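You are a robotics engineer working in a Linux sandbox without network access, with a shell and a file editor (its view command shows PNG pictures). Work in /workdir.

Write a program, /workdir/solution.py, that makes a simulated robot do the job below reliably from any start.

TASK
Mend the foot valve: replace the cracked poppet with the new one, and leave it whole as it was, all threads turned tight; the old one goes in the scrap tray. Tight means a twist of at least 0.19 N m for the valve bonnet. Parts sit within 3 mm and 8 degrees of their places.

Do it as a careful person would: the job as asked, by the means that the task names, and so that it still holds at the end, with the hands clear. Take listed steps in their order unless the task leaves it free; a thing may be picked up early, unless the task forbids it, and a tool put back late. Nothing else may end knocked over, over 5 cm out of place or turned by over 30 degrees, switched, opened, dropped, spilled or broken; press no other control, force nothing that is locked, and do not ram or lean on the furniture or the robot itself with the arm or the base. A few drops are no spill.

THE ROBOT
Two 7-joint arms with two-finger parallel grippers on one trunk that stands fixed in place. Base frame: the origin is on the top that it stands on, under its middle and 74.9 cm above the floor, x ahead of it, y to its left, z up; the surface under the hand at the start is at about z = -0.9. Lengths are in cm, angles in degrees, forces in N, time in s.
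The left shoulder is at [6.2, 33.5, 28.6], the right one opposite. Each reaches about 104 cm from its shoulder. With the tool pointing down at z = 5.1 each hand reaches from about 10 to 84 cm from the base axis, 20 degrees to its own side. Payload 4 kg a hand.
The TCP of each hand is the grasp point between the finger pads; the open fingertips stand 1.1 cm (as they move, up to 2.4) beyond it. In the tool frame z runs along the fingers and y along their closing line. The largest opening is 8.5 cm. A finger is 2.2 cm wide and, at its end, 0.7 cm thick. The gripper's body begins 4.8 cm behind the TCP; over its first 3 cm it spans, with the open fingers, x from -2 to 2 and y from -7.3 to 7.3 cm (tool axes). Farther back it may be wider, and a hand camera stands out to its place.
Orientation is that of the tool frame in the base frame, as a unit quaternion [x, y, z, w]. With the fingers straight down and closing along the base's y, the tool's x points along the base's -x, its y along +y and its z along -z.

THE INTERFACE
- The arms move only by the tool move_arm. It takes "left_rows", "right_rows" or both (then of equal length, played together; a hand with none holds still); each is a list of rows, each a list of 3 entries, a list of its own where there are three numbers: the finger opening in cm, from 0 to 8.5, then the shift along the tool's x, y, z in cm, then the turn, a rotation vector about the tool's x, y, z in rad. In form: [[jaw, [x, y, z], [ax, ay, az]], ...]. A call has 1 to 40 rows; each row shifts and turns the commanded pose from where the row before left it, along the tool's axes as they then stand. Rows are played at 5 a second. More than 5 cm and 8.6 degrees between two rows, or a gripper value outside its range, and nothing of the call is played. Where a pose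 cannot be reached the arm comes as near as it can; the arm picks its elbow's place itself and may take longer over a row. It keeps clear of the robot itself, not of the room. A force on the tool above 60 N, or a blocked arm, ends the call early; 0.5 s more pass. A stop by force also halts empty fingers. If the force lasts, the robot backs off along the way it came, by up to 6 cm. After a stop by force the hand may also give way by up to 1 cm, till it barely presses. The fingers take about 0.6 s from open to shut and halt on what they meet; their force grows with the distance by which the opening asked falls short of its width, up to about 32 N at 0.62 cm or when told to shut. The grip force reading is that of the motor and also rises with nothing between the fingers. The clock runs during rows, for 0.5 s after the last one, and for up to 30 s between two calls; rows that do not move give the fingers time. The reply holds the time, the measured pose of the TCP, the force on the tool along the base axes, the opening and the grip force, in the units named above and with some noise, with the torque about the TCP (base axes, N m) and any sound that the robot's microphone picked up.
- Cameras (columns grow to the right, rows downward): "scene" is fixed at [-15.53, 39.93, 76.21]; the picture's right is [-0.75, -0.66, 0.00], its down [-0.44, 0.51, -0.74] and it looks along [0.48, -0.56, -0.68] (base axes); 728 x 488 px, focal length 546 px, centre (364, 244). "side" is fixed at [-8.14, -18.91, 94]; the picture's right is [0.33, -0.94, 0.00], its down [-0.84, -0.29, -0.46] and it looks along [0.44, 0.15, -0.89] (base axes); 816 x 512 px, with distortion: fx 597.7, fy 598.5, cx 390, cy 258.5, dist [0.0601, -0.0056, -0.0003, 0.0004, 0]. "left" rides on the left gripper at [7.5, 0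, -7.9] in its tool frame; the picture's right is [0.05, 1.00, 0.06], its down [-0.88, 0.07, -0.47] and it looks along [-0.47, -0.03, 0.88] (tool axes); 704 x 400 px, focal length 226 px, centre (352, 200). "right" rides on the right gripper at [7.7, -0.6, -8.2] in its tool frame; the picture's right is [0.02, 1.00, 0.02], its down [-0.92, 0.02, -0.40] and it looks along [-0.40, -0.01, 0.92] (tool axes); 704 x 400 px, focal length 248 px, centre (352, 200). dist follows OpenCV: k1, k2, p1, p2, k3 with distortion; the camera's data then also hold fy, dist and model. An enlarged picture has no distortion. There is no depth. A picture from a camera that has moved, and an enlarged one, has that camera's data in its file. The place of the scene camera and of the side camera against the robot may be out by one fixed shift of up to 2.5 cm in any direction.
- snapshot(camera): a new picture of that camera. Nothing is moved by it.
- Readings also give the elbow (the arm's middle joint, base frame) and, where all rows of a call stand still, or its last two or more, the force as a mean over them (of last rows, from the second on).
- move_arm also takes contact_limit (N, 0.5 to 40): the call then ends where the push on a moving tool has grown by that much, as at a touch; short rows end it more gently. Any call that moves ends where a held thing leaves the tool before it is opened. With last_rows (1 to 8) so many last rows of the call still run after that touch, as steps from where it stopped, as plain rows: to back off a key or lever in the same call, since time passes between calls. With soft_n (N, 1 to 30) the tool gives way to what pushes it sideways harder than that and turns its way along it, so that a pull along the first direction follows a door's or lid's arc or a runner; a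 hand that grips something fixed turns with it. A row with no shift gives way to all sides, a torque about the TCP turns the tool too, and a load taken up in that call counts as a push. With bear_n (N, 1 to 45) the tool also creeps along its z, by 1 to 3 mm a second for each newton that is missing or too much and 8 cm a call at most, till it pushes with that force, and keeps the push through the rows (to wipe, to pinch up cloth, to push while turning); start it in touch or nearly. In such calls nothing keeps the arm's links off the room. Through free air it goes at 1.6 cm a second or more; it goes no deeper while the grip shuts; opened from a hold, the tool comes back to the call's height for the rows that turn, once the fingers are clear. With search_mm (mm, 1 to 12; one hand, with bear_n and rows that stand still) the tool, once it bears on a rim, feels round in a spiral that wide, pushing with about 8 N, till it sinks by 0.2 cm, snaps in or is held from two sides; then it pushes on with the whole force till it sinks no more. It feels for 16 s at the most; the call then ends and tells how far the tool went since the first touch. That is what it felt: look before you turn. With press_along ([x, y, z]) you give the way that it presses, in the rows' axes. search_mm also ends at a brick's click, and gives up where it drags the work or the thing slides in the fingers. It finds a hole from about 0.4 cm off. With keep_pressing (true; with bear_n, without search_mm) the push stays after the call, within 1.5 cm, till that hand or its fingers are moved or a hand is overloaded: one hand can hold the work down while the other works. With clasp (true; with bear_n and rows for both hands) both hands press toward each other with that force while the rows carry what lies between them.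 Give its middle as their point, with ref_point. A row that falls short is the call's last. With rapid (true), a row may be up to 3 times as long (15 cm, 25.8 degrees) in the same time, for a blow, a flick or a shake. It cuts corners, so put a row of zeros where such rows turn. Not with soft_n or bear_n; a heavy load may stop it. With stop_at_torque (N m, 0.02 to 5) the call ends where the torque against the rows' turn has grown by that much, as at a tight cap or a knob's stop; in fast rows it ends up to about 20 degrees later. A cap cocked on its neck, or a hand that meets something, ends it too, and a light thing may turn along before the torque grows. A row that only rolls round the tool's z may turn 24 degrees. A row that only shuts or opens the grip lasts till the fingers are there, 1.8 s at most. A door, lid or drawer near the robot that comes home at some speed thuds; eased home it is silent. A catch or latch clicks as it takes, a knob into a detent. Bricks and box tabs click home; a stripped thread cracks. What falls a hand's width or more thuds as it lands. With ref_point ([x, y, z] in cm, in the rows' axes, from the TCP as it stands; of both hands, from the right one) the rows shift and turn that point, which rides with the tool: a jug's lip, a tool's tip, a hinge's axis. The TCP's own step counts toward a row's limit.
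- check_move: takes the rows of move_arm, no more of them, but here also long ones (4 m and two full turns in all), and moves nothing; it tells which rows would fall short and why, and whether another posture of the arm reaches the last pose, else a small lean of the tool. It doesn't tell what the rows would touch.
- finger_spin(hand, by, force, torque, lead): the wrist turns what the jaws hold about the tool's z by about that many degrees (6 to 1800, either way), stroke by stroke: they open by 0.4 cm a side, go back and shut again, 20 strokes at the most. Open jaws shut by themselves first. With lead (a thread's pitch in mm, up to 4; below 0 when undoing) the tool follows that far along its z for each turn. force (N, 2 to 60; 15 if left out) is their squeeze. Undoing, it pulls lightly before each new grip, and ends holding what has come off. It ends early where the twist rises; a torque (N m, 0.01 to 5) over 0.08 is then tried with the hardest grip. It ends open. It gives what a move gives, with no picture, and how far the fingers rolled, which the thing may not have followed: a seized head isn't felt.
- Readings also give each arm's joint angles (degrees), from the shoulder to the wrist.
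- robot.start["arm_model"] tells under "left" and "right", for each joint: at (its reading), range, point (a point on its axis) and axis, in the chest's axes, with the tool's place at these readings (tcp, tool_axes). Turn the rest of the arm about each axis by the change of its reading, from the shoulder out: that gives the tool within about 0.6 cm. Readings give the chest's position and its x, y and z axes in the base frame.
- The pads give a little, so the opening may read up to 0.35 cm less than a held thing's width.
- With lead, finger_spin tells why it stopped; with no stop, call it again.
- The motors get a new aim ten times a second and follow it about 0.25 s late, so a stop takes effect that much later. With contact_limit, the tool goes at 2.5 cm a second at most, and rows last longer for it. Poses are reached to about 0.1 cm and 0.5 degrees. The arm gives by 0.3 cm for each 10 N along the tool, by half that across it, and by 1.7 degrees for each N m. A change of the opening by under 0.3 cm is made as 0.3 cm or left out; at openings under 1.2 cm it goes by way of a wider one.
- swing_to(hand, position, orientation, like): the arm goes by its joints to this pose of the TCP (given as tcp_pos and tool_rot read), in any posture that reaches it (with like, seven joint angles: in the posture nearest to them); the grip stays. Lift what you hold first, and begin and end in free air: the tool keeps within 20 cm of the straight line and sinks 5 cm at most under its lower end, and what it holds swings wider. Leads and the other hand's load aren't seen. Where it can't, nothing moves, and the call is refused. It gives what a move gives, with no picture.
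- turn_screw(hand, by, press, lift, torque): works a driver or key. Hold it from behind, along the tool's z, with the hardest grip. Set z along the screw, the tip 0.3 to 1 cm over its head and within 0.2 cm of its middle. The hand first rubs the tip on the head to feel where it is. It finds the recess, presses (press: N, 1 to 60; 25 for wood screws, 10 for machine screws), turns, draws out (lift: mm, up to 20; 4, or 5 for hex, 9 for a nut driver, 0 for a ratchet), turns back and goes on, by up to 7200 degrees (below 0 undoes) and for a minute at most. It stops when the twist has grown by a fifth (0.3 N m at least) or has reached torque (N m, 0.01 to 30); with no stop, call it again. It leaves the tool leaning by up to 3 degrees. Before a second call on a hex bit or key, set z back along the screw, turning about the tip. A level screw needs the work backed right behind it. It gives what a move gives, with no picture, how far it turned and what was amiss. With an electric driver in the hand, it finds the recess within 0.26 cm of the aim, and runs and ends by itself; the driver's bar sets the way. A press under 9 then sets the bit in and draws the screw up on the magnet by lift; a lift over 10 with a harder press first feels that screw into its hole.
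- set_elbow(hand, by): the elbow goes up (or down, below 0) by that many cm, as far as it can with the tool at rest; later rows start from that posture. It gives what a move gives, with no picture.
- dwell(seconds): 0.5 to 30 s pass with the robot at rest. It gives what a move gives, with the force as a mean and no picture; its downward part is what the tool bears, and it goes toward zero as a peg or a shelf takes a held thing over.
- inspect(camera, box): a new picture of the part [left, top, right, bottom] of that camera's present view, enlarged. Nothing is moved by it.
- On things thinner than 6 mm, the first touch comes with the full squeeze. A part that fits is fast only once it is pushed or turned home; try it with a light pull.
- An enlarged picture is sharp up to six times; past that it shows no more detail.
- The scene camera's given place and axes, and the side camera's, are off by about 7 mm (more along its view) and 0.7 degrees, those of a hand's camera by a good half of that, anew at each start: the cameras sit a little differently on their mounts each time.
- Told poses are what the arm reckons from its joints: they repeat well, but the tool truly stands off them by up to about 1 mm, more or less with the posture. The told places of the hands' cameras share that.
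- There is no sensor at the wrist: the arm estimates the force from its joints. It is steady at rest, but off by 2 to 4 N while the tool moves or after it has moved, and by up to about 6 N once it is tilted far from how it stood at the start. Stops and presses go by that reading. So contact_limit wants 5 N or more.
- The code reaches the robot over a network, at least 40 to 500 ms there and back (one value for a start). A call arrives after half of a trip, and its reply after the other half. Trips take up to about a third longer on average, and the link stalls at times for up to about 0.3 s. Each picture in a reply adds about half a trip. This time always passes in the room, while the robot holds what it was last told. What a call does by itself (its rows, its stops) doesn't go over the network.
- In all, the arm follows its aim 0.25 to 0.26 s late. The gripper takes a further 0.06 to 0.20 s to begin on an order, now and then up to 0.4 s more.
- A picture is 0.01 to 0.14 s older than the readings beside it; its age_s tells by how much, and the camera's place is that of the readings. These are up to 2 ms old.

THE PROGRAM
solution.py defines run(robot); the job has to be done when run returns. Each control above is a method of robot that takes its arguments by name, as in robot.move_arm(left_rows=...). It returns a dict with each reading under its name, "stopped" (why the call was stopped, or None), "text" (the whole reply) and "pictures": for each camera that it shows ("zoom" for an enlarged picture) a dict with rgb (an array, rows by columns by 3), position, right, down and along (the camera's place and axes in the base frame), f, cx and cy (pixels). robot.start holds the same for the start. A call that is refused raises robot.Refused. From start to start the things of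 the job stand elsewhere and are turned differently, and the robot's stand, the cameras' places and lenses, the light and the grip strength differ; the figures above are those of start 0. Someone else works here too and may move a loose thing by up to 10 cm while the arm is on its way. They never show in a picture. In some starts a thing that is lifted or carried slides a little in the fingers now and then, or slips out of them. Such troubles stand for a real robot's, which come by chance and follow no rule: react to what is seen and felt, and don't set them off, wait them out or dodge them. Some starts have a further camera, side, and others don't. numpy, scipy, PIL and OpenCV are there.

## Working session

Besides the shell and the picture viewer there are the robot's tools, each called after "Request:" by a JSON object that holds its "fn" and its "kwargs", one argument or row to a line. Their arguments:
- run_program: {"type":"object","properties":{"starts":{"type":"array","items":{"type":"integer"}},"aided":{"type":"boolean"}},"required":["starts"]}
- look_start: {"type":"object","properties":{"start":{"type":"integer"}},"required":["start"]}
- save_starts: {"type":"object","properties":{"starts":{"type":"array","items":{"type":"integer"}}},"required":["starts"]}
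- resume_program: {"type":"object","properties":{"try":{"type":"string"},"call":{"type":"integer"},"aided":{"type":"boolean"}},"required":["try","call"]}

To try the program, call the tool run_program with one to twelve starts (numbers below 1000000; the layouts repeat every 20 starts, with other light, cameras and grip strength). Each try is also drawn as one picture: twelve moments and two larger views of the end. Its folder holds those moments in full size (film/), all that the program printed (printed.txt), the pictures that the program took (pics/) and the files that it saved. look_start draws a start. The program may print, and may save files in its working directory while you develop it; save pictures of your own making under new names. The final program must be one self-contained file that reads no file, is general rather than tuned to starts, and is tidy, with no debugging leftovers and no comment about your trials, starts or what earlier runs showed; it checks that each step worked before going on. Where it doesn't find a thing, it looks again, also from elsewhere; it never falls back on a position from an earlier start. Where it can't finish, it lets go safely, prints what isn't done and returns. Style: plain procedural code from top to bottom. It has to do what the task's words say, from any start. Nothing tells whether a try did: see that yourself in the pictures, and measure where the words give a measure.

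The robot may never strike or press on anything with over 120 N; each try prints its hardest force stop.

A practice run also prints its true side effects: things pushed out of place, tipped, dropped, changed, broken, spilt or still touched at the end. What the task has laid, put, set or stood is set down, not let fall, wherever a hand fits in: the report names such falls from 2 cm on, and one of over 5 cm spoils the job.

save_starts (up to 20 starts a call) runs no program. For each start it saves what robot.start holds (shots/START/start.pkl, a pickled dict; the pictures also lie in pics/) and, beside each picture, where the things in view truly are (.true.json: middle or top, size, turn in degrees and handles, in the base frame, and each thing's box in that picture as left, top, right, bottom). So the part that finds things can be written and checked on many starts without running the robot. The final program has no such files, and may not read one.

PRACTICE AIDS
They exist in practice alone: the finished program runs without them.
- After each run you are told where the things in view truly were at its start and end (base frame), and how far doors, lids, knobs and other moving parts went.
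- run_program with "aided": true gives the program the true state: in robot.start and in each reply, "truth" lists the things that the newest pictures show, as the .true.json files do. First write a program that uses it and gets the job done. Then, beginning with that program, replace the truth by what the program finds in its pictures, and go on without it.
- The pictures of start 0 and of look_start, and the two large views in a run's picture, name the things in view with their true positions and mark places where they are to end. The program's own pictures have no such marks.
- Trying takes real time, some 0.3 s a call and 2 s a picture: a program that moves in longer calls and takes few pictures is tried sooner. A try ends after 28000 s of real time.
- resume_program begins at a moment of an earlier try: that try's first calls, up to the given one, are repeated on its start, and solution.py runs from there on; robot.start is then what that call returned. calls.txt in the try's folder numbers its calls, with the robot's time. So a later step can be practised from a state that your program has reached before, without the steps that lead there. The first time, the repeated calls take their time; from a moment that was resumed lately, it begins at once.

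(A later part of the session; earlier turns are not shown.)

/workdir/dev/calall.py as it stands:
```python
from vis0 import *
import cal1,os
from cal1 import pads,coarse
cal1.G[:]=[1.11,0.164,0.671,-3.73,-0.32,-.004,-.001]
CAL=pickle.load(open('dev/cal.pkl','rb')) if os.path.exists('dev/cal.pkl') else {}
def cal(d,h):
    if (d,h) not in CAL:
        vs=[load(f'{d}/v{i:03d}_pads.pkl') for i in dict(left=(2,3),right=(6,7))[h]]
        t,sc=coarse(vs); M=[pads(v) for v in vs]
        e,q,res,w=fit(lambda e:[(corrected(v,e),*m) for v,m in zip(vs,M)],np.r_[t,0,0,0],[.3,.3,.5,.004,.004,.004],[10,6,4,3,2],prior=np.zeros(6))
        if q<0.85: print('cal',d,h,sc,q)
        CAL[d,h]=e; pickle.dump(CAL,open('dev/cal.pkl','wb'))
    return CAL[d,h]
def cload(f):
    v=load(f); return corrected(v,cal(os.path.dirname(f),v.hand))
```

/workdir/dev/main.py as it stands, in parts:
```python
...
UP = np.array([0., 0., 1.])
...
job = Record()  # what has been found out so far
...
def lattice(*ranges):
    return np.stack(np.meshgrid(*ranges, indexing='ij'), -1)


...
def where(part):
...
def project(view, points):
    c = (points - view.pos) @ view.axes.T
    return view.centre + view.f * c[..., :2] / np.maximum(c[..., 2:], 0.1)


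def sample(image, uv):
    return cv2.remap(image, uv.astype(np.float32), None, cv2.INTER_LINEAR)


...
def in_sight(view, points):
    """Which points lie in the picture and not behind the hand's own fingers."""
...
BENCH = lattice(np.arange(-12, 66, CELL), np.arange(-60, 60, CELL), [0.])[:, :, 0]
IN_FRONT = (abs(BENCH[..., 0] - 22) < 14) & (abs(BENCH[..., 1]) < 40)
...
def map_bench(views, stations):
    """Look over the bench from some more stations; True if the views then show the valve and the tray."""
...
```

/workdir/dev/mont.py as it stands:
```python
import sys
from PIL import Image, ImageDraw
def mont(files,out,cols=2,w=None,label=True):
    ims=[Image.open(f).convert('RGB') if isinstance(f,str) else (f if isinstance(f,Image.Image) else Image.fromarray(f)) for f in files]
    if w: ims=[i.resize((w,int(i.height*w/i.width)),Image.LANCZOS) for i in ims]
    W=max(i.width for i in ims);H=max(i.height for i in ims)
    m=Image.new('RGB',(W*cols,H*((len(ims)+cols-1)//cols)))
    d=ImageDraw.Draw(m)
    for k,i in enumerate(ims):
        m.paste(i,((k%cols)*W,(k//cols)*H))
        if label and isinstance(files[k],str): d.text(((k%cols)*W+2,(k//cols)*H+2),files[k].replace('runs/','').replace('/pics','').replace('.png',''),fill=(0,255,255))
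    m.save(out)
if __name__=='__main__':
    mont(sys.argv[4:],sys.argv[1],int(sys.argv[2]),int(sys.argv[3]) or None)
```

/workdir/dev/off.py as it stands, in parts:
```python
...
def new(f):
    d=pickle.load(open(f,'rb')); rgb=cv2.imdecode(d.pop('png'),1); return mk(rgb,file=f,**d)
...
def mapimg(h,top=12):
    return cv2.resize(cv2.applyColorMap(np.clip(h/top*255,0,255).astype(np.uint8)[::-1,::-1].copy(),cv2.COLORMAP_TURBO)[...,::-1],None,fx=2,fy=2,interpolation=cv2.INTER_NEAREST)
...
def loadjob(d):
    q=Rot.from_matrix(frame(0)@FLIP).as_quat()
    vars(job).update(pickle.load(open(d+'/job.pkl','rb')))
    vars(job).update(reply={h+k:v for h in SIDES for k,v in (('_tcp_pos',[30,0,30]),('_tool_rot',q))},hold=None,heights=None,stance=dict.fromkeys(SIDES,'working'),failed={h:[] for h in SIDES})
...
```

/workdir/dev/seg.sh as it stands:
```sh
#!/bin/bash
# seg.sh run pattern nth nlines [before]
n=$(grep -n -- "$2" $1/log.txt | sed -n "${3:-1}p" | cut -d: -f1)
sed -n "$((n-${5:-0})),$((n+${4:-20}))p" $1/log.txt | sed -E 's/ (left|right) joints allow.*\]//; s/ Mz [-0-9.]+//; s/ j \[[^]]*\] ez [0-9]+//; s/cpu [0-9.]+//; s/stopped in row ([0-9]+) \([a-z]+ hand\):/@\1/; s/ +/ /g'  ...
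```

Request:
{"fn": "run_program", "kwargs": {
  "starts": [210,211,212,213,214,215,216,217,218,219,222,229],
  "aided": true
}}

```text
start 210: the program ran to its end; ended at 618 s after 351 calls; force stops 0; side effects: none; picture: runs/017_start210/film.png
truly, at the start (base frame, cm): new poppet middle [5.1, -9.3, 0.9], turned -125.0 degrees; stem guide middle [21.5, 3.5, 9.4], turned -88.0 degrees; valve bonnet middle [21.5, 3.5, 9.4], turned -88.0 degrees; cracked poppet middle [21.5, 3.5, 6.6], turned -88.0 degrees; scrap tray top [26.7, 26.8, 0.0], turned -81.0 degrees; leaflet middle [47.8, -2.8, 12.1], turned -89.0 degrees; check valve carton middle [53.0, 47.9, 5.6], turned -89.0 degrees; scrap tray middle [26.7, 26.8, 1.1], turned -81.0 degrees; poppet block middle [13.0, -15.5, 0.6], turned -128.0 degrees
truly, at the end (base frame, cm): new poppet middle [1.7, -7.0, 0.9], turned -123.0 degrees; spring spacer middle [31.7, 13.6, 0.0], turned -81.0 degrees; valve spring middle [15.4, 14.1, 0.6], turned -25.0 degrees; stem guide middle [23.9, -23.8, 0.3], turned -68.0 degrees; valve bonnet middle [26.9, -13.4, 4.6], turned -53.0 degrees; cracked poppet middle [27.0, 25.9, 3.5], turned -86.0 degrees; scrap tray top [26.7, 26.8, 0.0], turned -81.0 degrees; poppet block middle [13.0, -15.5, 0.6], turned -128.0 degrees; check valve carton middle [53.0, 47.9, 5.6], turned -89.0 degrees; suction hose coil middle [32.5, 69.4, 3.3], turned -142.0 degrees
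301 Trying again: DROP stem guide at [ 24. -24.  13.]
349 Trying again: DROP spring at [16. 16. 13.]
459 Trying again: DROP spacer at [32. 14.  9.]
514 Trying again: DROP cracked poppet at [21.  4. 13.]
589 Trying again: DROP new poppet at [ 4. -9. 16.]
618 STUCK new poppet valve no hand can get at the new poppet

start 211: the program ran to its end; ended at 1716 s after 1114 calls; force stops 0; side effects: none; picture: runs/017_start211/film.png
truly, at the start (base frame, cm): 
truly, at the end (base frame, cm): 
314 Trying again: DROP bonnet at [16.  6. 17.]
356 Trying again: DROP stem guide at [25. -9. 15.]
448 Trying again: DROP spacer at [ 25. -10.  14.]
578 Trying again: the right hand finds no way
728 Trying again: the right hand finds no way
768 Trying again: stopped in row 1 (right hand): the held thing left the tool; the commanded pose is now the measured one
774 Trying again: the spacer isn't where it should be
885 Trying again: DROP new poppet at [ 25. -10.  18.]
1096 Trying again: the new poppet isn't where it should be
1230 Trying again: DROP spacer at [25. 28. 14.]
1386 Trying again: DROP stem guide at [23. -9. 19.]
1491 Trying again: DROP bonnet at [19. 18.  7.]
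1548 Trying again: the right hand can't lift the bonnet
1622 Trying again: the bonnet isn't where it should be
1681 Trying again: the cracked poppet isn't where it should be
1715 OK

start 212: the program ran to its end; ended at 917 s after 551 calls; force stops 0; side effects: none; picture: runs/017_start212/film.png
truly, at the start (base frame, cm): new poppet middle [15.9, -5.2, 3.0], turned -90.0 degrees; valve bonnet middle [24.7, -7.8, 9.0], turned -89.0 degrees; scrap tray top [13.9, 12.2, -0.1], turned -70.0 degrees; leaflet middle [51.1, -11.3, 13.7], turned -101.0 degrees; poppet block middle [32.9, -17.0, 0.6], turned -104.0 degrees; check valve carton middle [54.2, 34.5, 5.4], turned -84.0 degrees
truly, at the end (base frame, cm): new poppet middle [24.6, -7.8, 6.4], turned -68.0 degrees; valve bonnet middle [24.7, -7.8, 9.7], turned 108.0 degrees; cracked poppet middle [12.1, 14.2, 1.2], turned 72.0 degrees; scrap tray top [13.9, 12.2, -0.1], turned -70.0 degrees; scrap tray middle [13.9, 12.2, 0.9], turned -70.0 degrees; coupling carton middle [30.8, -71.0, 5.4], turned -114.0 degrees
260 Trying again: DROP bonnet at [32.  9. 17.]
304 Trying again: DROP stem guide at [ 24. -17.  17.]
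355 Trying again: DROP spring at [28.  3. 16.]
439 Trying again: DROP spacer at [ 22. -23.  11.]
494 Trying again: DROP cracked poppet at [15. 10. 18.]
551 Trying again: DROP new poppet at [25. -8. 14.]
671 Trying again: the stem guide isn't where it should be
686 Trying again: the left hand finds no way
694 Keeping the posture: it found no way there; nothing moved
766 Trying again: DROP bonnet at [37.  6. 21.]
917 OK

start 213: the program ran to its end; ended at 960 s after 520 calls; force stops 0; side effects: none; picture: runs/017_start213/film.png
truly, at the start (base frame, cm): new poppet middle [10.4, 2.4, 3.4], turned 66.0 degrees; stem guide middle [19.5, 8.7, 9.6], turned -85.0 degrees; valve bonnet middle [19.5, 8.7, 9.6], turned -85.0 degrees; cracked poppet middle [19.5, 8.7, 6.9], turned -85.0 degrees; scrap tray top [22.2, 30.2, 0.3], turned -98.0 degrees; leaflet middle [49.2, 9.2, 13.4], turned -90.0 degrees; poppet block middle [20.3, -7.6, 3.3], turned 89.0 degrees; check valve carton middle [48.8, 48.1, 6.4], turned -111.0 degrees; scrap tray middle [22.2, 30.2, 1.4], turned -98.0 degrees
truly, at the end (base frame, cm): 
300 Trying again: DROP stem guide at [ 25. -18.  12.]
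375 Trying again: DROP spring at [32. 16. 13.]
530 Trying again: DROP new poppet at [20.  9. 21.]
941 STUCK new poppet valve the new poppet can't be found

start 214: the program ran to its end; ended at 980 s after 600 calls; force stops 0; side effects: none; picture: runs/017_start214/film.png
truly, at the start (base frame, cm): new poppet middle [12.4, -26.7, 2.7], turned -165.0 degrees; stem guide middle [25.4, -3.8, 8.9], turned -94.0 degrees; valve bonnet middle [25.4, -3.8, 8.9], turned -94.0 degrees; scrap tray top [27.6, 20.4, -0.3], turned -100.0 degrees; float arm carton middle [52.0, -38.6, 5.6], turned -76.0 degrees; leaflet middle [50.6, -2.2, 12.5], turned -89.0 degrees; poppet block middle [19.8, -18.5, 0.3], turned -75.0 degrees; scrap tray middle [27.6, 20.4, 0.8], turned -100.0 degrees
truly, at the end (base frame, cm): 
256 Trying again: DROP bonnet at [15.  9. 17.]
323 Trying again: DROP spring at [25. -4. 14.]
426 Trying again: DROP cracked poppet at [29. 20. 18.]
475 Trying again: DROP new poppet at [ 18. -18.  18.]
643 Trying again: DROP spring at [25. -4. 14.]
778 Trying again: DROP bonnet at [15.  9. 21.]
919 Trying again: the bonnet isn't where it should be
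979 OK

start 215: the program ran to its end; ended at 3905 s after 2833 calls; force stops 0; side effects: none; picture: runs/017_start215/film.png
truly, at the start (base frame, cm): new poppet middle [17.9, -6.3, 3.5], turned -144.0 degrees; stem guide middle [18.2, -13.2, 8.9], turned -84.0 degrees; valve bonnet middle [18.2, -13.2, 9.0], turned -84.0 degrees; scrap tray top [20.3, 10.9, -0.4], turned -90.0 degrees; float arm carton middle [47.8, -52.7, 9.7], turned -30.0 degrees; leaflet middle [49.5, -10.0, 13.4], turned -91.0 degrees; coupling carton middle [30.1, -77.0, 8.1], turned 150.0 degrees; check valve carton middle [42.9, 27.5, 9.7], turned -83.0 degrees; scrap tray middle [20.3, 10.9, 0.7], turned -90.0 degrees; poppet block middle [22.9, -29.0, 0.3], turned -41.0 degrees
truly, at the end (base frame, cm): new poppet middle [18.1, -13.1, 6.2], turned -78.0 degrees; spring spacer middle [18.1, -13.1, 5.3], turned -60.0 degrees; valve spring middle [24.9, -6.1, 0.2], turned -115.0 degrees; stem guide middle [31.5, -18.1, -0.1], turned 15.0 degrees; valve bonnet middle [28.0, -3.4, 4.2], turned -113.0 degrees; cracked poppet middle [21.1, 11.0, 3.1], turned -72.0 degrees; scrap tray top [20.3, 11.1, -0.4], turned -90.0 degrees; poppet block middle [22.9, -29.0, 0.3], turned -41.0 degrees; scrap tray middle [20.3, 11.1, 0.7], turned -90.0 degrees; leaflet middle [49.5, -10.0, 13.4], turned -91.0 degrees; float arm carton middle [47.8, -52.7, 9.7], turned -30.0 degrees; coupling carton middle [30.1, -77.0, 8.1], turned 150.0 degrees
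237 Trying again: DROP bonnet at [ 20. -11.  25.]
295 Trying again: DROP stem guide at [ 18. -13.  14.]
390 Trying again: DROP spacer at [ 28. -21.  16.]
452 Trying again: DROP cracked poppet at [21. 11. 15.]
496 Trying again: DROP new poppet at [ 18. -13.  18.]
648 Trying again: DROP spacer at [ 17. -13.  14.]
689 Trying again: DROP spring at [ 31. -10.  14.]
888 Trying again: the right hand finds no way
1179 Trying again: the right hand finds no way
1525 Trying again: the right hand finds no way
1916 Trying again: the right hand finds no way
2268 Trying again: the spring isn't where it should be
2497 Trying again: the right hand finds no way
2796 Trying again: the right hand finds no way
3038 Trying again: the right hand finds no way
3200 Trying again: the left hand can't get round the spring
3460 Trying again: the right hand finds no way
3512 Trying again: the spring isn't where it should be
3905 Trying again: the left hand can't get round the spring
3905 STUCK spring valve too many tries have failed

start 216: the program ran to its end; ended at 1008 s after 518 calls; force stops 1, the hardest at 60 N; side effects: fv scrap tipped; yard valves goods was pushed out of place; fv scrap is still touched; picture: runs/017_start216/film.png
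truly, at the start (base frame, cm): new poppet middle [9.1, -14.2, 3.4], turned 64.0 degrees; stem guide middle [17.7, -19.5, 9.6], turned -84.0 degrees; valve bonnet middle [17.7, -19.5, 9.6], turned -84.0 degrees; cracked poppet middle [17.7, -19.5, 6.9], turned -84.0 degrees; scrap tray top [19.7, 3.6, 0.3], turned -66.0 degrees; leaflet middle [41.8, -20.8, 12.8], turned -78.0 degrees; float arm carton middle [55.2, -51.0, 5.8], turned -76.0 degrees; check valve carton middle [48.4, 24.5, 10.7], turned -97.0 degrees; poppet block middle [19.1, -43.8, 3.3], turned -84.0 degrees
truly, at the end (base frame, cm): 
71 Trying again: the left hand met something on its way down
293 Trying again: DROP bonnet at [ 18. -20.  22.]
396 Trying again: DROP spring at [12. -8.  7.]
509 Trying again: DROP spacer at [ 27. -55.  14.]
568 Trying again: DROP cracked poppet at [20.  3. 17.]
656 Trying again: DROP spacer at [ 28. -56.  11.]
750 Trying again: stopped in row 18 (left hand): the force on the tool passed its limit at 60 N (the readings are from after the stop); the commanded pose is now the me
842 Trying again: the right hand met something on its way down
853 Trying again: the right hand met something on its way down
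865 Trying again: the right hand met something on its way down
875 Trying again: the right hand met something on its way down
888 Trying again: the right hand met something on its way down
891 Trying again: the right hand finds no way
924 Trying again: the right hand met something on its way down
939 Trying again: the right hand met something on its way down
954 Trying again: the right hand met something on its way down
973 Trying again: the right hand met something on its way down
996 Trying again: the right hand met something on its way down
1008 Trying again: the right hand met something on its way down
1008 STUCK spring valve too many tries have failed

start 217: the program ran to its end; ended at 1332 s after 631 calls; force stops 0; side effects: none; picture: runs/017_start217/film.png
truly, at the start (base frame, cm): 
truly, at the end (base frame, cm): 
324 Trying again: DROP bonnet at [ 18. -10.  16.]
376 Trying again: DROP stem guide at [11. 13. 11.]
447 Trying again: DROP spring at [13.  7. 16.]
652 Trying again: DROP spacer at [13.  8. 14.]
728 Trying again: DROP cracked poppet at [21. 26. 16.]
896 Trying again: DROP spring at [ 4. 12. 14.]
1060 Trying again: DROP stem guide at [13. 12. 16.]
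1186 Trying again: the stem guide isn't where it should be
1305 Trying again: DROP bonnet at [15.  0. 11.]
1332 STUCK bonnet valve no hand can get at the bonnet

start 218: the program ran to its end; ended at 2355 s after 1504 calls; force stops 0; side effects: fv cup on the floor; picture: runs/017_start218/film.png
truly, at the start (base frame, cm): new poppet middle [11.2, -17.3, 2.7], turned 72.0 degrees; stem guide middle [26.4, -6.8, 8.6], turned -85.0 degrees; valve bonnet middle [26.4, -6.8, 8.6], turned -85.0 degrees; scrap tray top [20.0, 16.2, -0.3], turned -107.0 degrees; leaflet middle [57.4, -7.5, 13.4], turned -78.0 degrees; float arm carton middle [60.7, -42.9, 5.6], turned -82.0 degrees; check valve carton middle [50.2, 31.7, 5.6], turned 100.0 degrees; poppet block middle [37.4, -18.5, 0.4], turned -173.0 degrees; coupling carton middle [44.3, -66.2, 8.7], turned 114.0 degrees; scrap tray middle [20.0, 16.2, 0.8], turned -107.0 degrees
truly, at the end (base frame, cm): new poppet middle [26.4, -6.8, 6.0], turned 71.0 degrees; valve spring middle [17.8, 3.0, 0.6], turned -101.0 degrees; stem guide middle [15.0, -3.0, 0.0], turned -85.0 degrees; valve bonnet middle [31.4, 7.4, 4.1], turned 22.0 degrees; cracked poppet middle [19.9, 16.0, 3.1], turned -73.0 degrees; scrap tray top [20.0, 16.2, -0.3], turned -107.0 degrees; suction hose coil middle [32.4, 60.9, 3.1], turned -133.0 degrees; check valve carton middle [50.2, 31.7, 5.6], turned 100.0 degrees
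369 Trying again: DROP spring at [18.  3.  8.]
427 Trying again: DROP spacer at [ 25. -22.   9.]
484 Trying again: DROP cracked poppet at [26. -7. 12.]
600 Trying again: DROP spacer at [26. -7. 14.]
933 Trying again: the right hand finds no way
1270 Trying again: the right hand finds no way
1529 Trying again: the right hand finds no way
1764 Trying again: the right hand finds no way
2124 Trying again: the right hand finds no way
2347 Trying again: the right hand finds no way
2351 Trying again: the right hand finds no way
2351 Trying again: the right hand finds no way
2351 Trying again: the right hand finds no way
2351 Trying again: the right hand finds no way
2351 Trying again: the right hand finds no way
2351 Trying again: the right hand finds no way
2351 STUCK spacer valve too many tries have failed

start 219: the program ran to its end; ended at 1050 s after 664 calls; force stops 0; side effects: none; picture: runs/017_start219/film.png
truly, at the start (base frame, cm): new poppet middle [22.5, -15.1, 2.7], turned -39.0 degrees; stem guide middle [27.2, -3.5, 9.0], turned -85.0 degrees; valve bonnet middle [27.2, -3.5, 9.0], turned -85.0 degrees; cracked poppet middle [27.2, -3.5, 6.2], turned -85.0 degrees; scrap tray top [19.1, 14.2, -0.5], turned -72.0 degrees; check valve carton middle [50.5, 42.0, 10.6], turned -133.0 degrees; leaflet middle [62.7, -1.1, 13.3], turned -85.0 degrees; scrap tray middle [19.1, 14.2, 0.7], turned -72.0 degrees; poppet block middle [46.0, -16.2, 0.2], turned -53.0 degrees
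truly, at the end (base frame, cm): new poppet middle [24.0, -10.7, 2.6], turned -26.0 degrees; spring spacer middle [30.1, -22.4, -0.4], turned -82.0 degrees; valve spring middle [19.5, 1.7, 0.4], turned -92.0 degrees; stem guide middle [13.7, -8.2, -0.2], turned -96.0 degrees; valve bonnet middle [35.2, 17.6, 4.2], turned 141.0 degrees; cracked poppet middle [21.0, 11.0, 3.1], turned -71.0 degrees; scrap tray top [19.1, 14.2, -0.5], turned -72.0 degrees; check valve carton middle [50.5, 42.0, 10.6], turned -133.0 degrees; suction hose coil middle [30.1, 64.0, 2.5], turned -100.0 degrees; coupling carton middle [37.8, -66.9, 5.1], turned -112.0 degrees
246 Trying again: DROP bonnet at [35. 17. 21.]
288 Trying again: DROP stem guide at [15. -7. 15.]
337 Trying again: DROP spring at [16.  0.  6.]
385 Trying again: DROP spacer at [27. -4. 10.]
461 Trying again: DROP cracked poppet at [25.  1. 18.]
534 Trying again: DROP new poppet at [25. -7. 18.]
1022 STUCK new poppet valve the new poppet can't be found

start 222: the program ran to its end; ended at 1603 s after 913 calls; force stops 0; side effects: none; picture: runs/017_start222/film.png
truly, at the start (base frame, cm): new poppet middle [19.4, 12.0, 4.0], turned 83.0 degrees; stem guide middle [22.9, 6.6, 9.4], turned -89.0 degrees; valve bonnet middle [22.9, 6.6, 9.4], turned -89.0 degrees; cracked poppet middle [22.9, 6.6, 6.7], turned -89.0 degrees; scrap tray top [18.6, 32.2, 0.1], turned -90.0 degrees; check valve carton middle [47.4, 42.6, 10.2], turned -147.0 degrees; leaflet middle [48.6, 0.6, 13.0], turned -89.0 degrees; suction hose coil middle [31.0, 67.8, 3.6], turned -54.0 degrees; poppet block middle [20.4, -13.1, 0.8], turned -88.0 degrees; scrap tray middle [18.6, 32.2, 1.2], turned -90.0 degrees
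truly, at the end (base frame, cm): new poppet middle [19.4, 12.0, 4.0], turned 83.0 degrees; spring spacer middle [24.3, 19.7, 0.1], turned -89.0 degrees; valve spring middle [30.0, 19.5, 1.0], turned -88.0 degrees; stem guide middle [31.4, -7.7, 0.4], turned -90.0 degrees; valve bonnet middle [24.0, -25.6, 4.6], turned -112.0 degrees; cracked poppet middle [21.5, 22.7, 2.2], turned -70.0 degrees; scrap tray top [18.6, 32.3, 0.1], turned -90.0 degrees; coupling carton middle [31.5, -57.8, 6.1], turned -48.0 degrees; check valve carton middle [47.4, 42.6, 10.2], turned -147.0 degrees; suction hose coil middle [31.0, 67.8, 3.6], turned -54.0 degrees; scrap tray middle [18.6, 32.3, 1.2], turned -90.0 degrees
286 Trying again: DROP bonnet at [23.  7. 21.]
372 Trying again: DROP stem guide at [31. -8.  7.]
460 Trying again: DROP spacer at [24. 20. 15.]
522 Trying again: DROP cracked poppet at [20. 24. 19.]
1580 STUCK cracked poppet tray the cracked poppet can't be found

start 229: the program ran to its end; ended at 1062 s after 692 calls; force stops 0; side effects: fv poppet is still touched; picture: runs/017_start229/film.png
truly, at the start (base frame, cm): new poppet middle [23.9, -22.9, 2.9], turned -103.0 degrees; stem guide middle [15.2, -26.3, 9.1], turned -94.0 degrees; valve bonnet middle [15.2, -26.3, 9.1], turned -94.0 degrees; scrap tray top [20.2, -5.0, -0.2], turned -93.0 degrees; float arm carton middle [46.4, -67.8, 5.5], turned -104.0 degrees; poppet block middle [26.2, -37.9, 2.8], turned -80.0 degrees; check valve carton middle [49.4, 14.8, 5.5], turned -152.0 degrees; leaflet middle [46.3, -28.0, 13.0], turned -87.0 degrees; scrap tray middle [20.2, -5.0, 0.9], turned -93.0 degrees
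truly, at the end (base frame, cm): new poppet middle [38.0, 30.0, 39.0], turned 18.0 degrees; spring spacer middle [35.4, -36.0, -0.1], turned 155.0 degrees; valve spring middle [28.2, -18.7, 0.7], turned 170.0 degrees; stem guide middle [30.0, 10.5, 0.1], turned -89.0 degrees; valve bonnet middle [17.7, -13.7, 4.4], turned -70.0 degrees; cracked poppet middle [18.6, -2.1, 3.3], turned -54.0 degrees; scrap tray top [21.4, -0.6, -0.2], turned -101.0 degrees; suction hose coil middle [31.7, 34.3, 2.8], turned 31.0 degrees; check valve carton middle [49.4, 14.8, 5.5], turned -152.0 degrees; poppet block middle [26.2, -37.9, 2.8], turned -80.0 degrees
299 Trying again: DROP bonnet at [ 19. -17.  25.]
394 Trying again: DROP spring at [ 28. -18.  15.]
458 Trying again: DROP spacer at [ 15. -26.  26.]
606 Trying again: the left hand can't set the cracked poppet down there
626 Trying again: the cracked poppet isn't where it should be
791 Trying again: DROP new poppet at [ 15. -26.  15.]
911 Trying again: the right hand can't get round the new poppet
974 Trying again: the left hand fell short
1024 Trying again: the left hand finds no way
1032 Keeping the posture: it found no way there; nothing moved
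1032 Trying again: the left hand finds no way
1035 Keeping the posture: it found no way there; nothing moved
1035 Trying again: the left hand finds no way
1038 Keeping the posture: it found no way there; nothing moved
1038 Trying again: the left hand finds no way
1042 Keeping the posture: it found no way there; nothing moved
1042 Trying again: the left hand finds no way
1045 Keeping the posture: it found no way there; nothing moved
1045 Trying again: the left hand finds no way
1049 Keeping the posture: it found no way there; nothing moved
1049 Trying again: the left hand finds no way
1052 Keeping the posture: it found no way there; nothing moved
1052 Trying again: the left hand finds no way
1056 Keeping the posture: it found no way there; nothing moved
1056 Trying again: the left hand finds no way
1059 Keeping the posture: it found no way there; nothing moved
1059 Trying again: the left hand finds no way
1059 STUCK new poppet valve too many tries have failed
```

```bash
cd /workdir; dev/seg.sh runs/017_start216 "PRINT" 1 16 14; dev/seg.sh runs/017_start216 "passed its limit" 1 8 22
```

```text
 46.8 look w009_map_bench.pkl None
 46.8 . move l 7 [25.93, 14.13, 38.08] h0/l-0 F [1.7, -0.5, 0.8] o 8.48
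 49.2 look w010_map_bench.pkl None
 49.2 . move l 12 [30.03, 48.06, 39.98] h0/l0 F [0.9, -0.4, -1.3] o 8.48
 52.6 . move r 9 [37.1, -27.06, 36.06] h-0/l0 F [-0.2, -0.2, 0.7] o 8.52
 55.2 look w011_map_bench.pkl None
 55.2 . move r 7 [25.99, -14.01, 38.07] h-0/l-0 F [-0.7, -0.2, 0.5] o 8.52
 57.6 look w012_map_bench.pkl None
 57.6 = map_bench -> True valve [ 17.5 -20. -0.5] {foot=[ 17.5 -20. 4.76] axis=[0. 0. 1.] score=0.46} tray [19.75 3.25 0. ]
 57.6 > touch_bench
 57.6 . move r 12 [30.08, -48.06, 40.1] h-0/l0 F [-0.4, 0.1, 0.3] o 8.52
 63.7 . move l 15 [32.96, 16.6, 13.96] h0/l0 F [1.1, -1.0, -0.7] o 2.04
 68.1 . move l 20 9 [33.11, 16.57, 13.06] h0/l-0 F [1.0, -1.1, -0.4] o 2.04 @4 TOUCH
 69.6 . move l 40 9 [33.07, 16.63, 12.95] h0/l-0 F [-0.4, -0.2, -0.4] o 2.04 @3 TOUCH
 70.9 PRINT Trying again: the left hand met something on its way down
 70.9 > back_off
 70.9 . move l 3 20 [33.01, 16.59, 14.14] h0/l-0 F [-0.1, -0.6, -2.3] o 2.04
 72.1 > touch_bench
 72.1 . move l 8 [34.58, 10.47, 14.01] h45/l0 F [1.6, 0.0, -0.3] o 2.04
 74.5 . move l 21 9 [34.51, 10.54, 3.92] h45/l-0 F [0.3, 0.2, -0.8] o 2.04
 79.3 . move l 30 6 [34.52, 10.53, 2.37] h45/l-0 F [1.1, -0.4, 0.7] o 2.04 @13 TOUCH
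 82.6 . move l 20 6 [34.53, 10.53, 2.37] h45/l-0 F [1.4, -0.4, 0.3] o 2.04 @4 TOUCH
 84.2 = touch_bench -> True 
 84.2 > measure_valve
 84.2 > close_views bonnet {foot=[ 17.5 -20. 4.64] axis=[0. 0. 1.]}
 84.2 . swin r 0 [18.11, -58.26, 35.59] h-19/l-0 F [0.0, -0.2, -0.3] o 8.52
 86.8 . move l 20 [17.45, -19.97, 19.23] h-0/l-0 F [1.9, 0.2, -1.0] o 6.04
 91.6 look w013_close_views.pkl [ 17.5 -20. 9.5]
 91.6 . move l 12 [17.56, -20.09, 19.25] h-75/l0 F [0.7, -0.1, -0.6] o 6.04
 95.0 look w014_close_views.pkl [ 17.5 -20. 9.5]
 95.0 = close_views -> [view, view] 
 713.9 . move r 13 6 [18.29, -19.16, 8.35] h30/l15 F [-1.9, -1.4, -0.2] o 2.68 @10 TOUCH
 716.5 . move r 7 6 [18.29, -19.16, 8.35] h30/l15 F [-1.4, -1.4, -1.0] o 2.68 @3 TOUCH
 717.8 = lower -> True 
 717.8 . move r 1 [18.29, -19.16, 8.34] h30/l15 F [-1.3, -1.4, -1.6] o 4.16
 718.9 . move r 3 [18.26, -19.17, 11.05] h30/l15 F [-1.0, -0.1, -1.5] o 4.16
 720.1 look w062_put_down.pkl [ 17.77 -19.46 5.98]
 720.1 refine spacer 1 {foot=[ 17.74 -19.56 5.48] axis=[0. 0. 1.] score=0.79} moved [-0.03 -0. -0.06]
 720.1 = locate right spacer {foot=[ 17.77 -19.46 5.54] axis=[0. 0. 1.]} 1.20 -> {foot=[ 17.74 -19.56 5.48] axis=[0. 0. 1.] score=0.79} 
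 720.1 > pick_up spring valve
 720.1 = best_hold spring valve -> hold(left h-61 l25 s-65 tcp[11.23 -6.96 2.79] foot[-1.37 0. -2.65]) strain 5.8
 720.1 . move r 15 [30.16, -48.04, 39.94] h-0/l-0 F [-1.6, -0.7, -0.3] o 4.16
 725.1 . move l 21 [11.15, -6.89, 14.66] h-62/l25 F [0.6, 0.1, -1.2] o 3.44
 730.5 . move l 17 9 [11.25, -7.0, 6.57] h-62/l25 F [0.2, -2.2, -0.7] o 3.44
 734.6 look w063_pick_up.pkl [10.7 -6. 0.97]
 734.6 refine spring 1 {foot=[10.08 -4.68 0.94] axis=[ 0.51 -0.86 0. ] score=0.60} moved [ 0.09 -0.1 -0.03]
 734.6 = locate left spring {foot=[10.1 -4.88 0.97] axis=[ 0.48 -0.88 0. ]} 1.20 -> {foot=[10.08 -4.68 0.94] axis=[ 0.51 -0.86 0. ] score=0.60} TRUTH [10.7, -5.8, 1.0] tilt 90 ERR [ 0.04 0.03 -0.06]
 734.6 . move l 1 [11.27, -6.76, 6.47] h-59/l25 F [0.2, -1.5, -1.6] o 3.44
 735.7 . move l 11 7 [11.29, -6.73, 2.7] h-59/l25 F [1.3, -0.4, -0.1] o 3.44
 738.5 . move l 1 [11.3, -6.71, 2.7] h-59/l25 F [0.8, -0.8, -1.0] o 2.04
 739.6 . move l 7 14 [11.3, -6.74, 5.75] h-59/l25 F [1.3, -0.6, -1.7] o 2.04
 741.6 . move l 7 [11.24, -6.71, 15.31] h-59/l25 F [0.2, -1.0, -1.6] o 2.04
 744.4 > put_down valve
 744.4 . move l 18 [37.99, 7.77, 18.79] h-105/l-62 F [1.2, 2.2, 4.7] o 3.0 heard: thud stops so far: 1, the hardest at 60 N @18 the force on the tool passed its limit at 60 N (the readings are from after the st
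 750.5 PRINT Trying again: @18 the force on the tool passed its limit at 60 N (the readings are from after the stop); the commanded pose is now the measured one
 750.5 > back_off
 750.5 . move l 1 [37.9, 7.75, 18.91] h-105/l-62 F [1.5, 1.4, 4.0] o 4.4 stops so far: 1, the hardest at 60 N
 751.5 > hunt spring
 751.5 . move l 22 [44.2, 8.3, 41.9] h-0/l0 F [1.4, -0.4, -2.3] o 8.48 stops so far: 1, the hardest at 60 N
 756.9 look w064_hunt.pkl [37.99 7.77 -0.02]
 756.9 look w065_hunt.pkl [32.49 22.77 0.97]
 756.9 = best_fit [view] spring {foot=[32.1 21.56 0.97] axis=[0.31 0.95 0. ] score=0.30} -> {foot=[32.77 24.16 1.03] axis=[-0.34 -0.94 0.01] score=0.18} 
```

View /workdir/runs/017_start216/film.png

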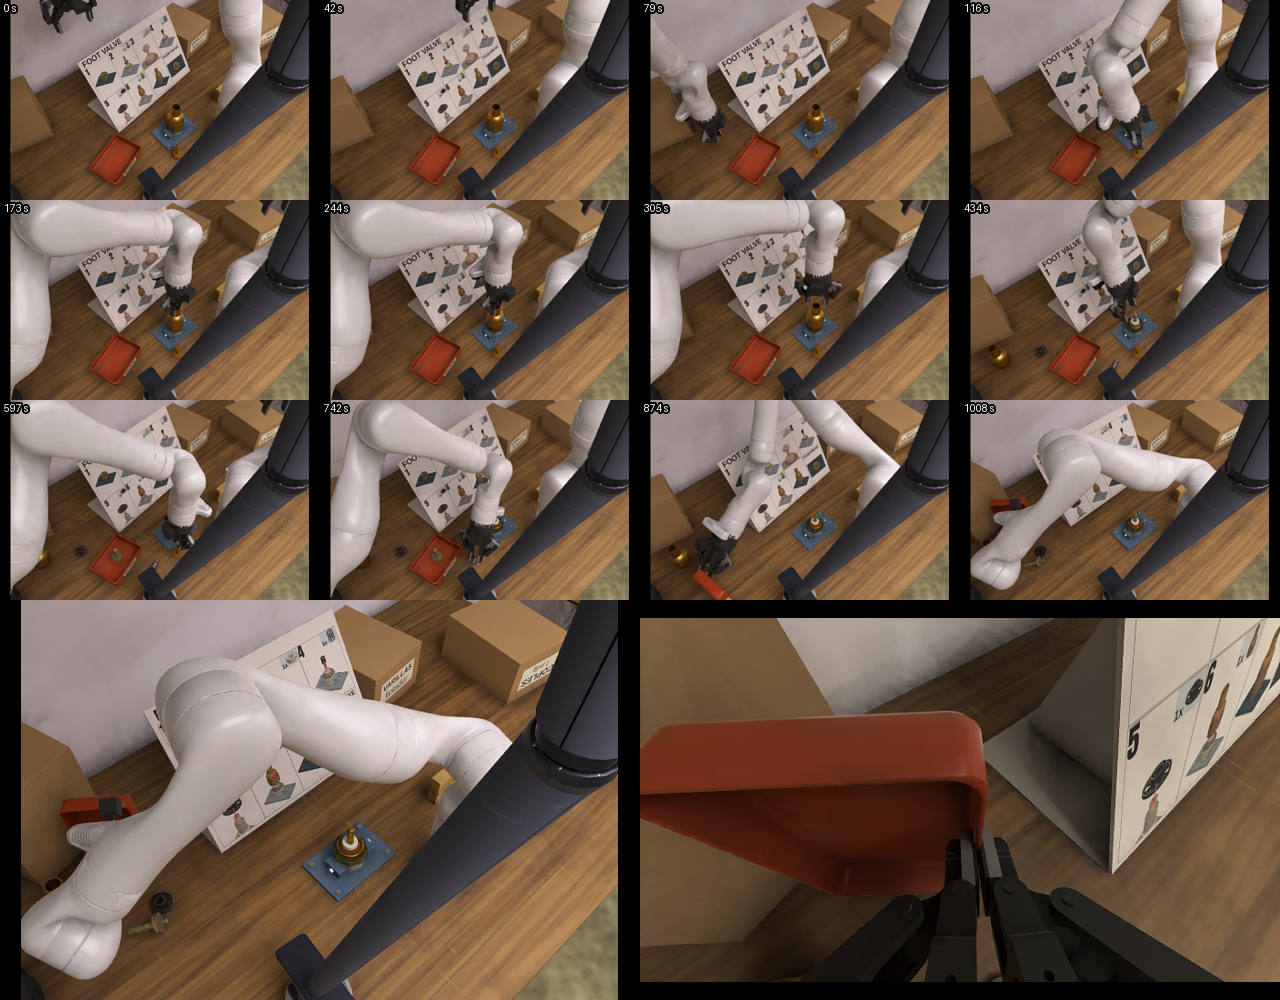

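```bash
cd /workdir && cat > /tmp/m1.py <<'E'
exec(open('/workdir/dev/off.py').read())
rows=[]
for d in sys.argv[1:]:
    loadjob(d); vs=[new(f) for f in sorted(glob.glob(d+'/w*map_bench.pkl'))]
    G=lattice(np.arange(66,-12,-0.25),np.arange(60,-60,-0.25),[job.bench])[:,:,0]
    ims=[sample(v.rgb,project(v,G)) for v in vs[:2]]+[mapimg(np.maximum(job.clutter,job.fixed),20)]
    rows.append(np.hstack(ims))
cv2.imwrite('/tmp/m.png',np.vstack(rows)[...,::-1])
E
python /tmp/m1.py runs/017_start216 runs/015_start115 runs/016_start207 runs/017_start215
```

```text
(no output)
```

View /tmp/m.png

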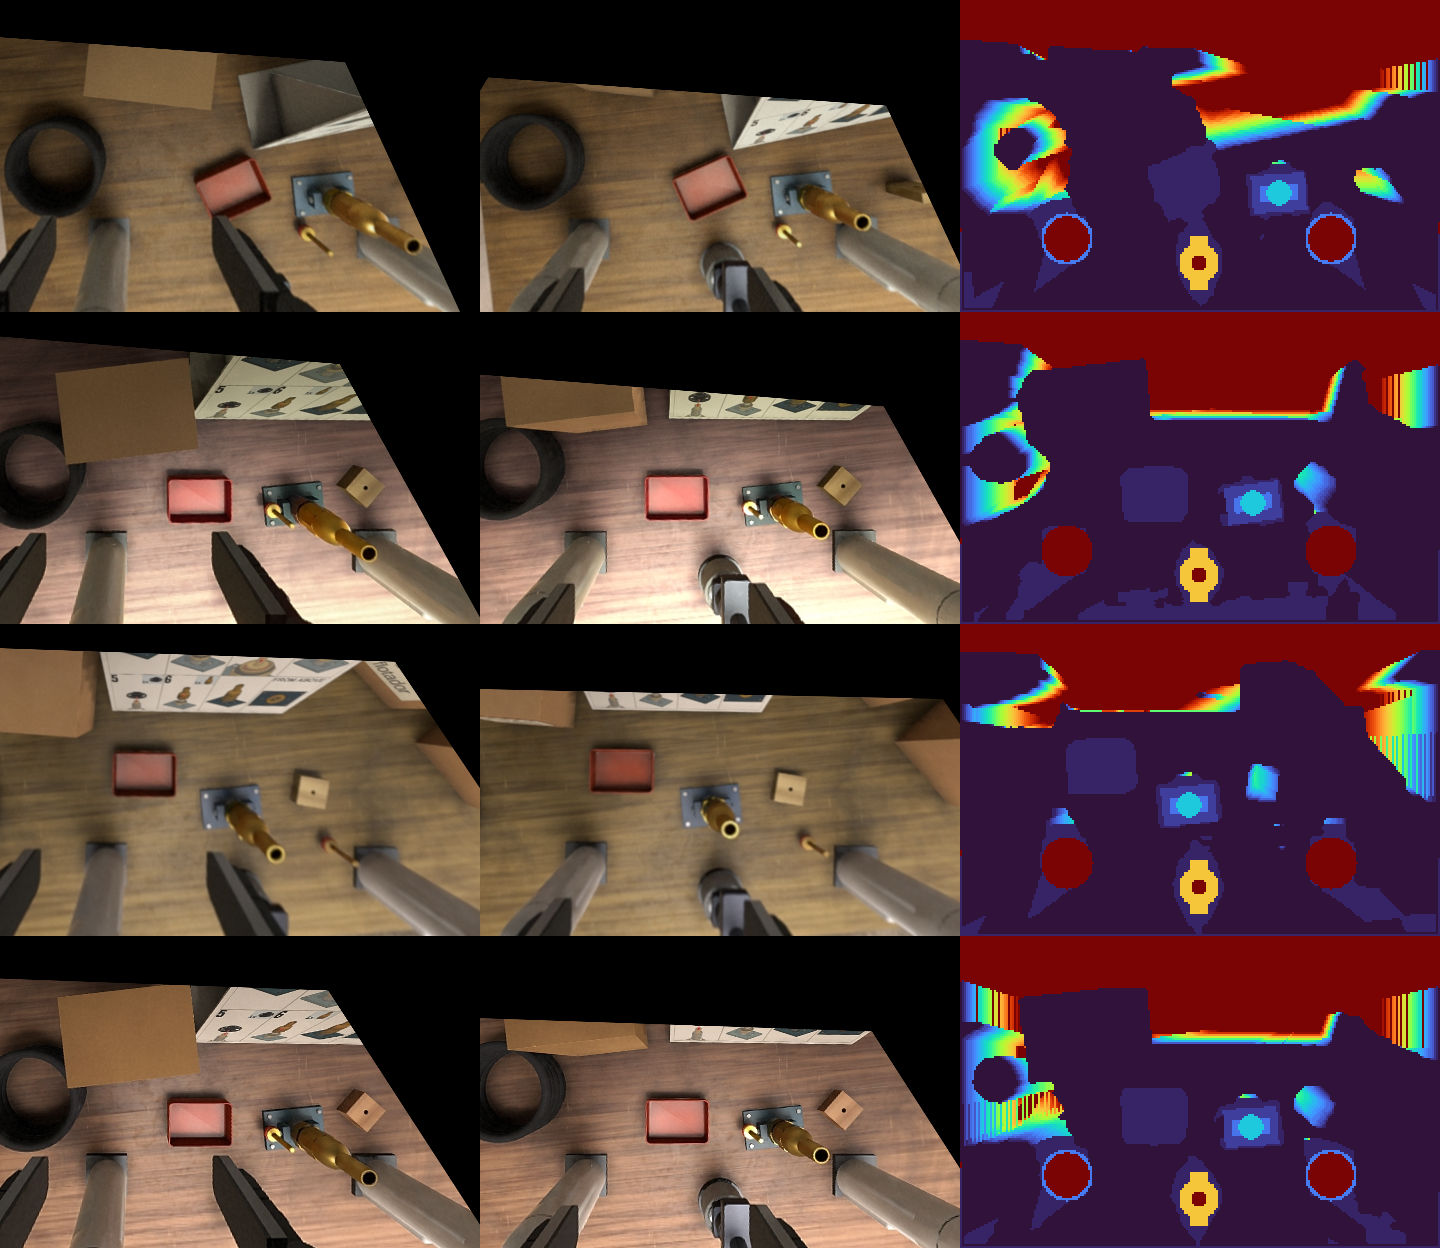

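```bash
cd /workdir && cat > /tmp/m2.py <<'E'
exec(open('/workdir/dev/off.py').read())
rows=[]
def rough(view):
    cells = BENCH + job.bench * UP
    uv=project(view,cells)
    light = sample(cv2.GaussianBlur(view.tone.mean(2),(0,0),1), uv)
    seen=in_sight(view,cells)
    band=cv2.GaussianBlur(light,(0,0),0.8)-cv2.GaussianBlur(light,(0,0),1.6)
    grain=ndimage.uniform_filter(abs(band),7)
    return np.where(seen,grain/np.percentile(grain[seen&IN_FRONT],25),9)
for d in sys.argv[1:]:
    loadjob(d); vs=[new(f) for f in sorted(glob.glob(d+'/w*map_bench.pkl'))]
    rows.append(np.hstack([cv2.resize(mapimg(rough(v),1.5),None,fx=.75,fy=.75) for v in vs[:4]]))
cv2.imwrite('/tmp/m.png',np.vstack(rows)[...,::-1])
E
python /tmp/m2.py runs/017_start216 runs/015_start115 runs/016_start207 runs/017_start215 runs/017_start218 runs/016_start206
```

```text
(no output)
```

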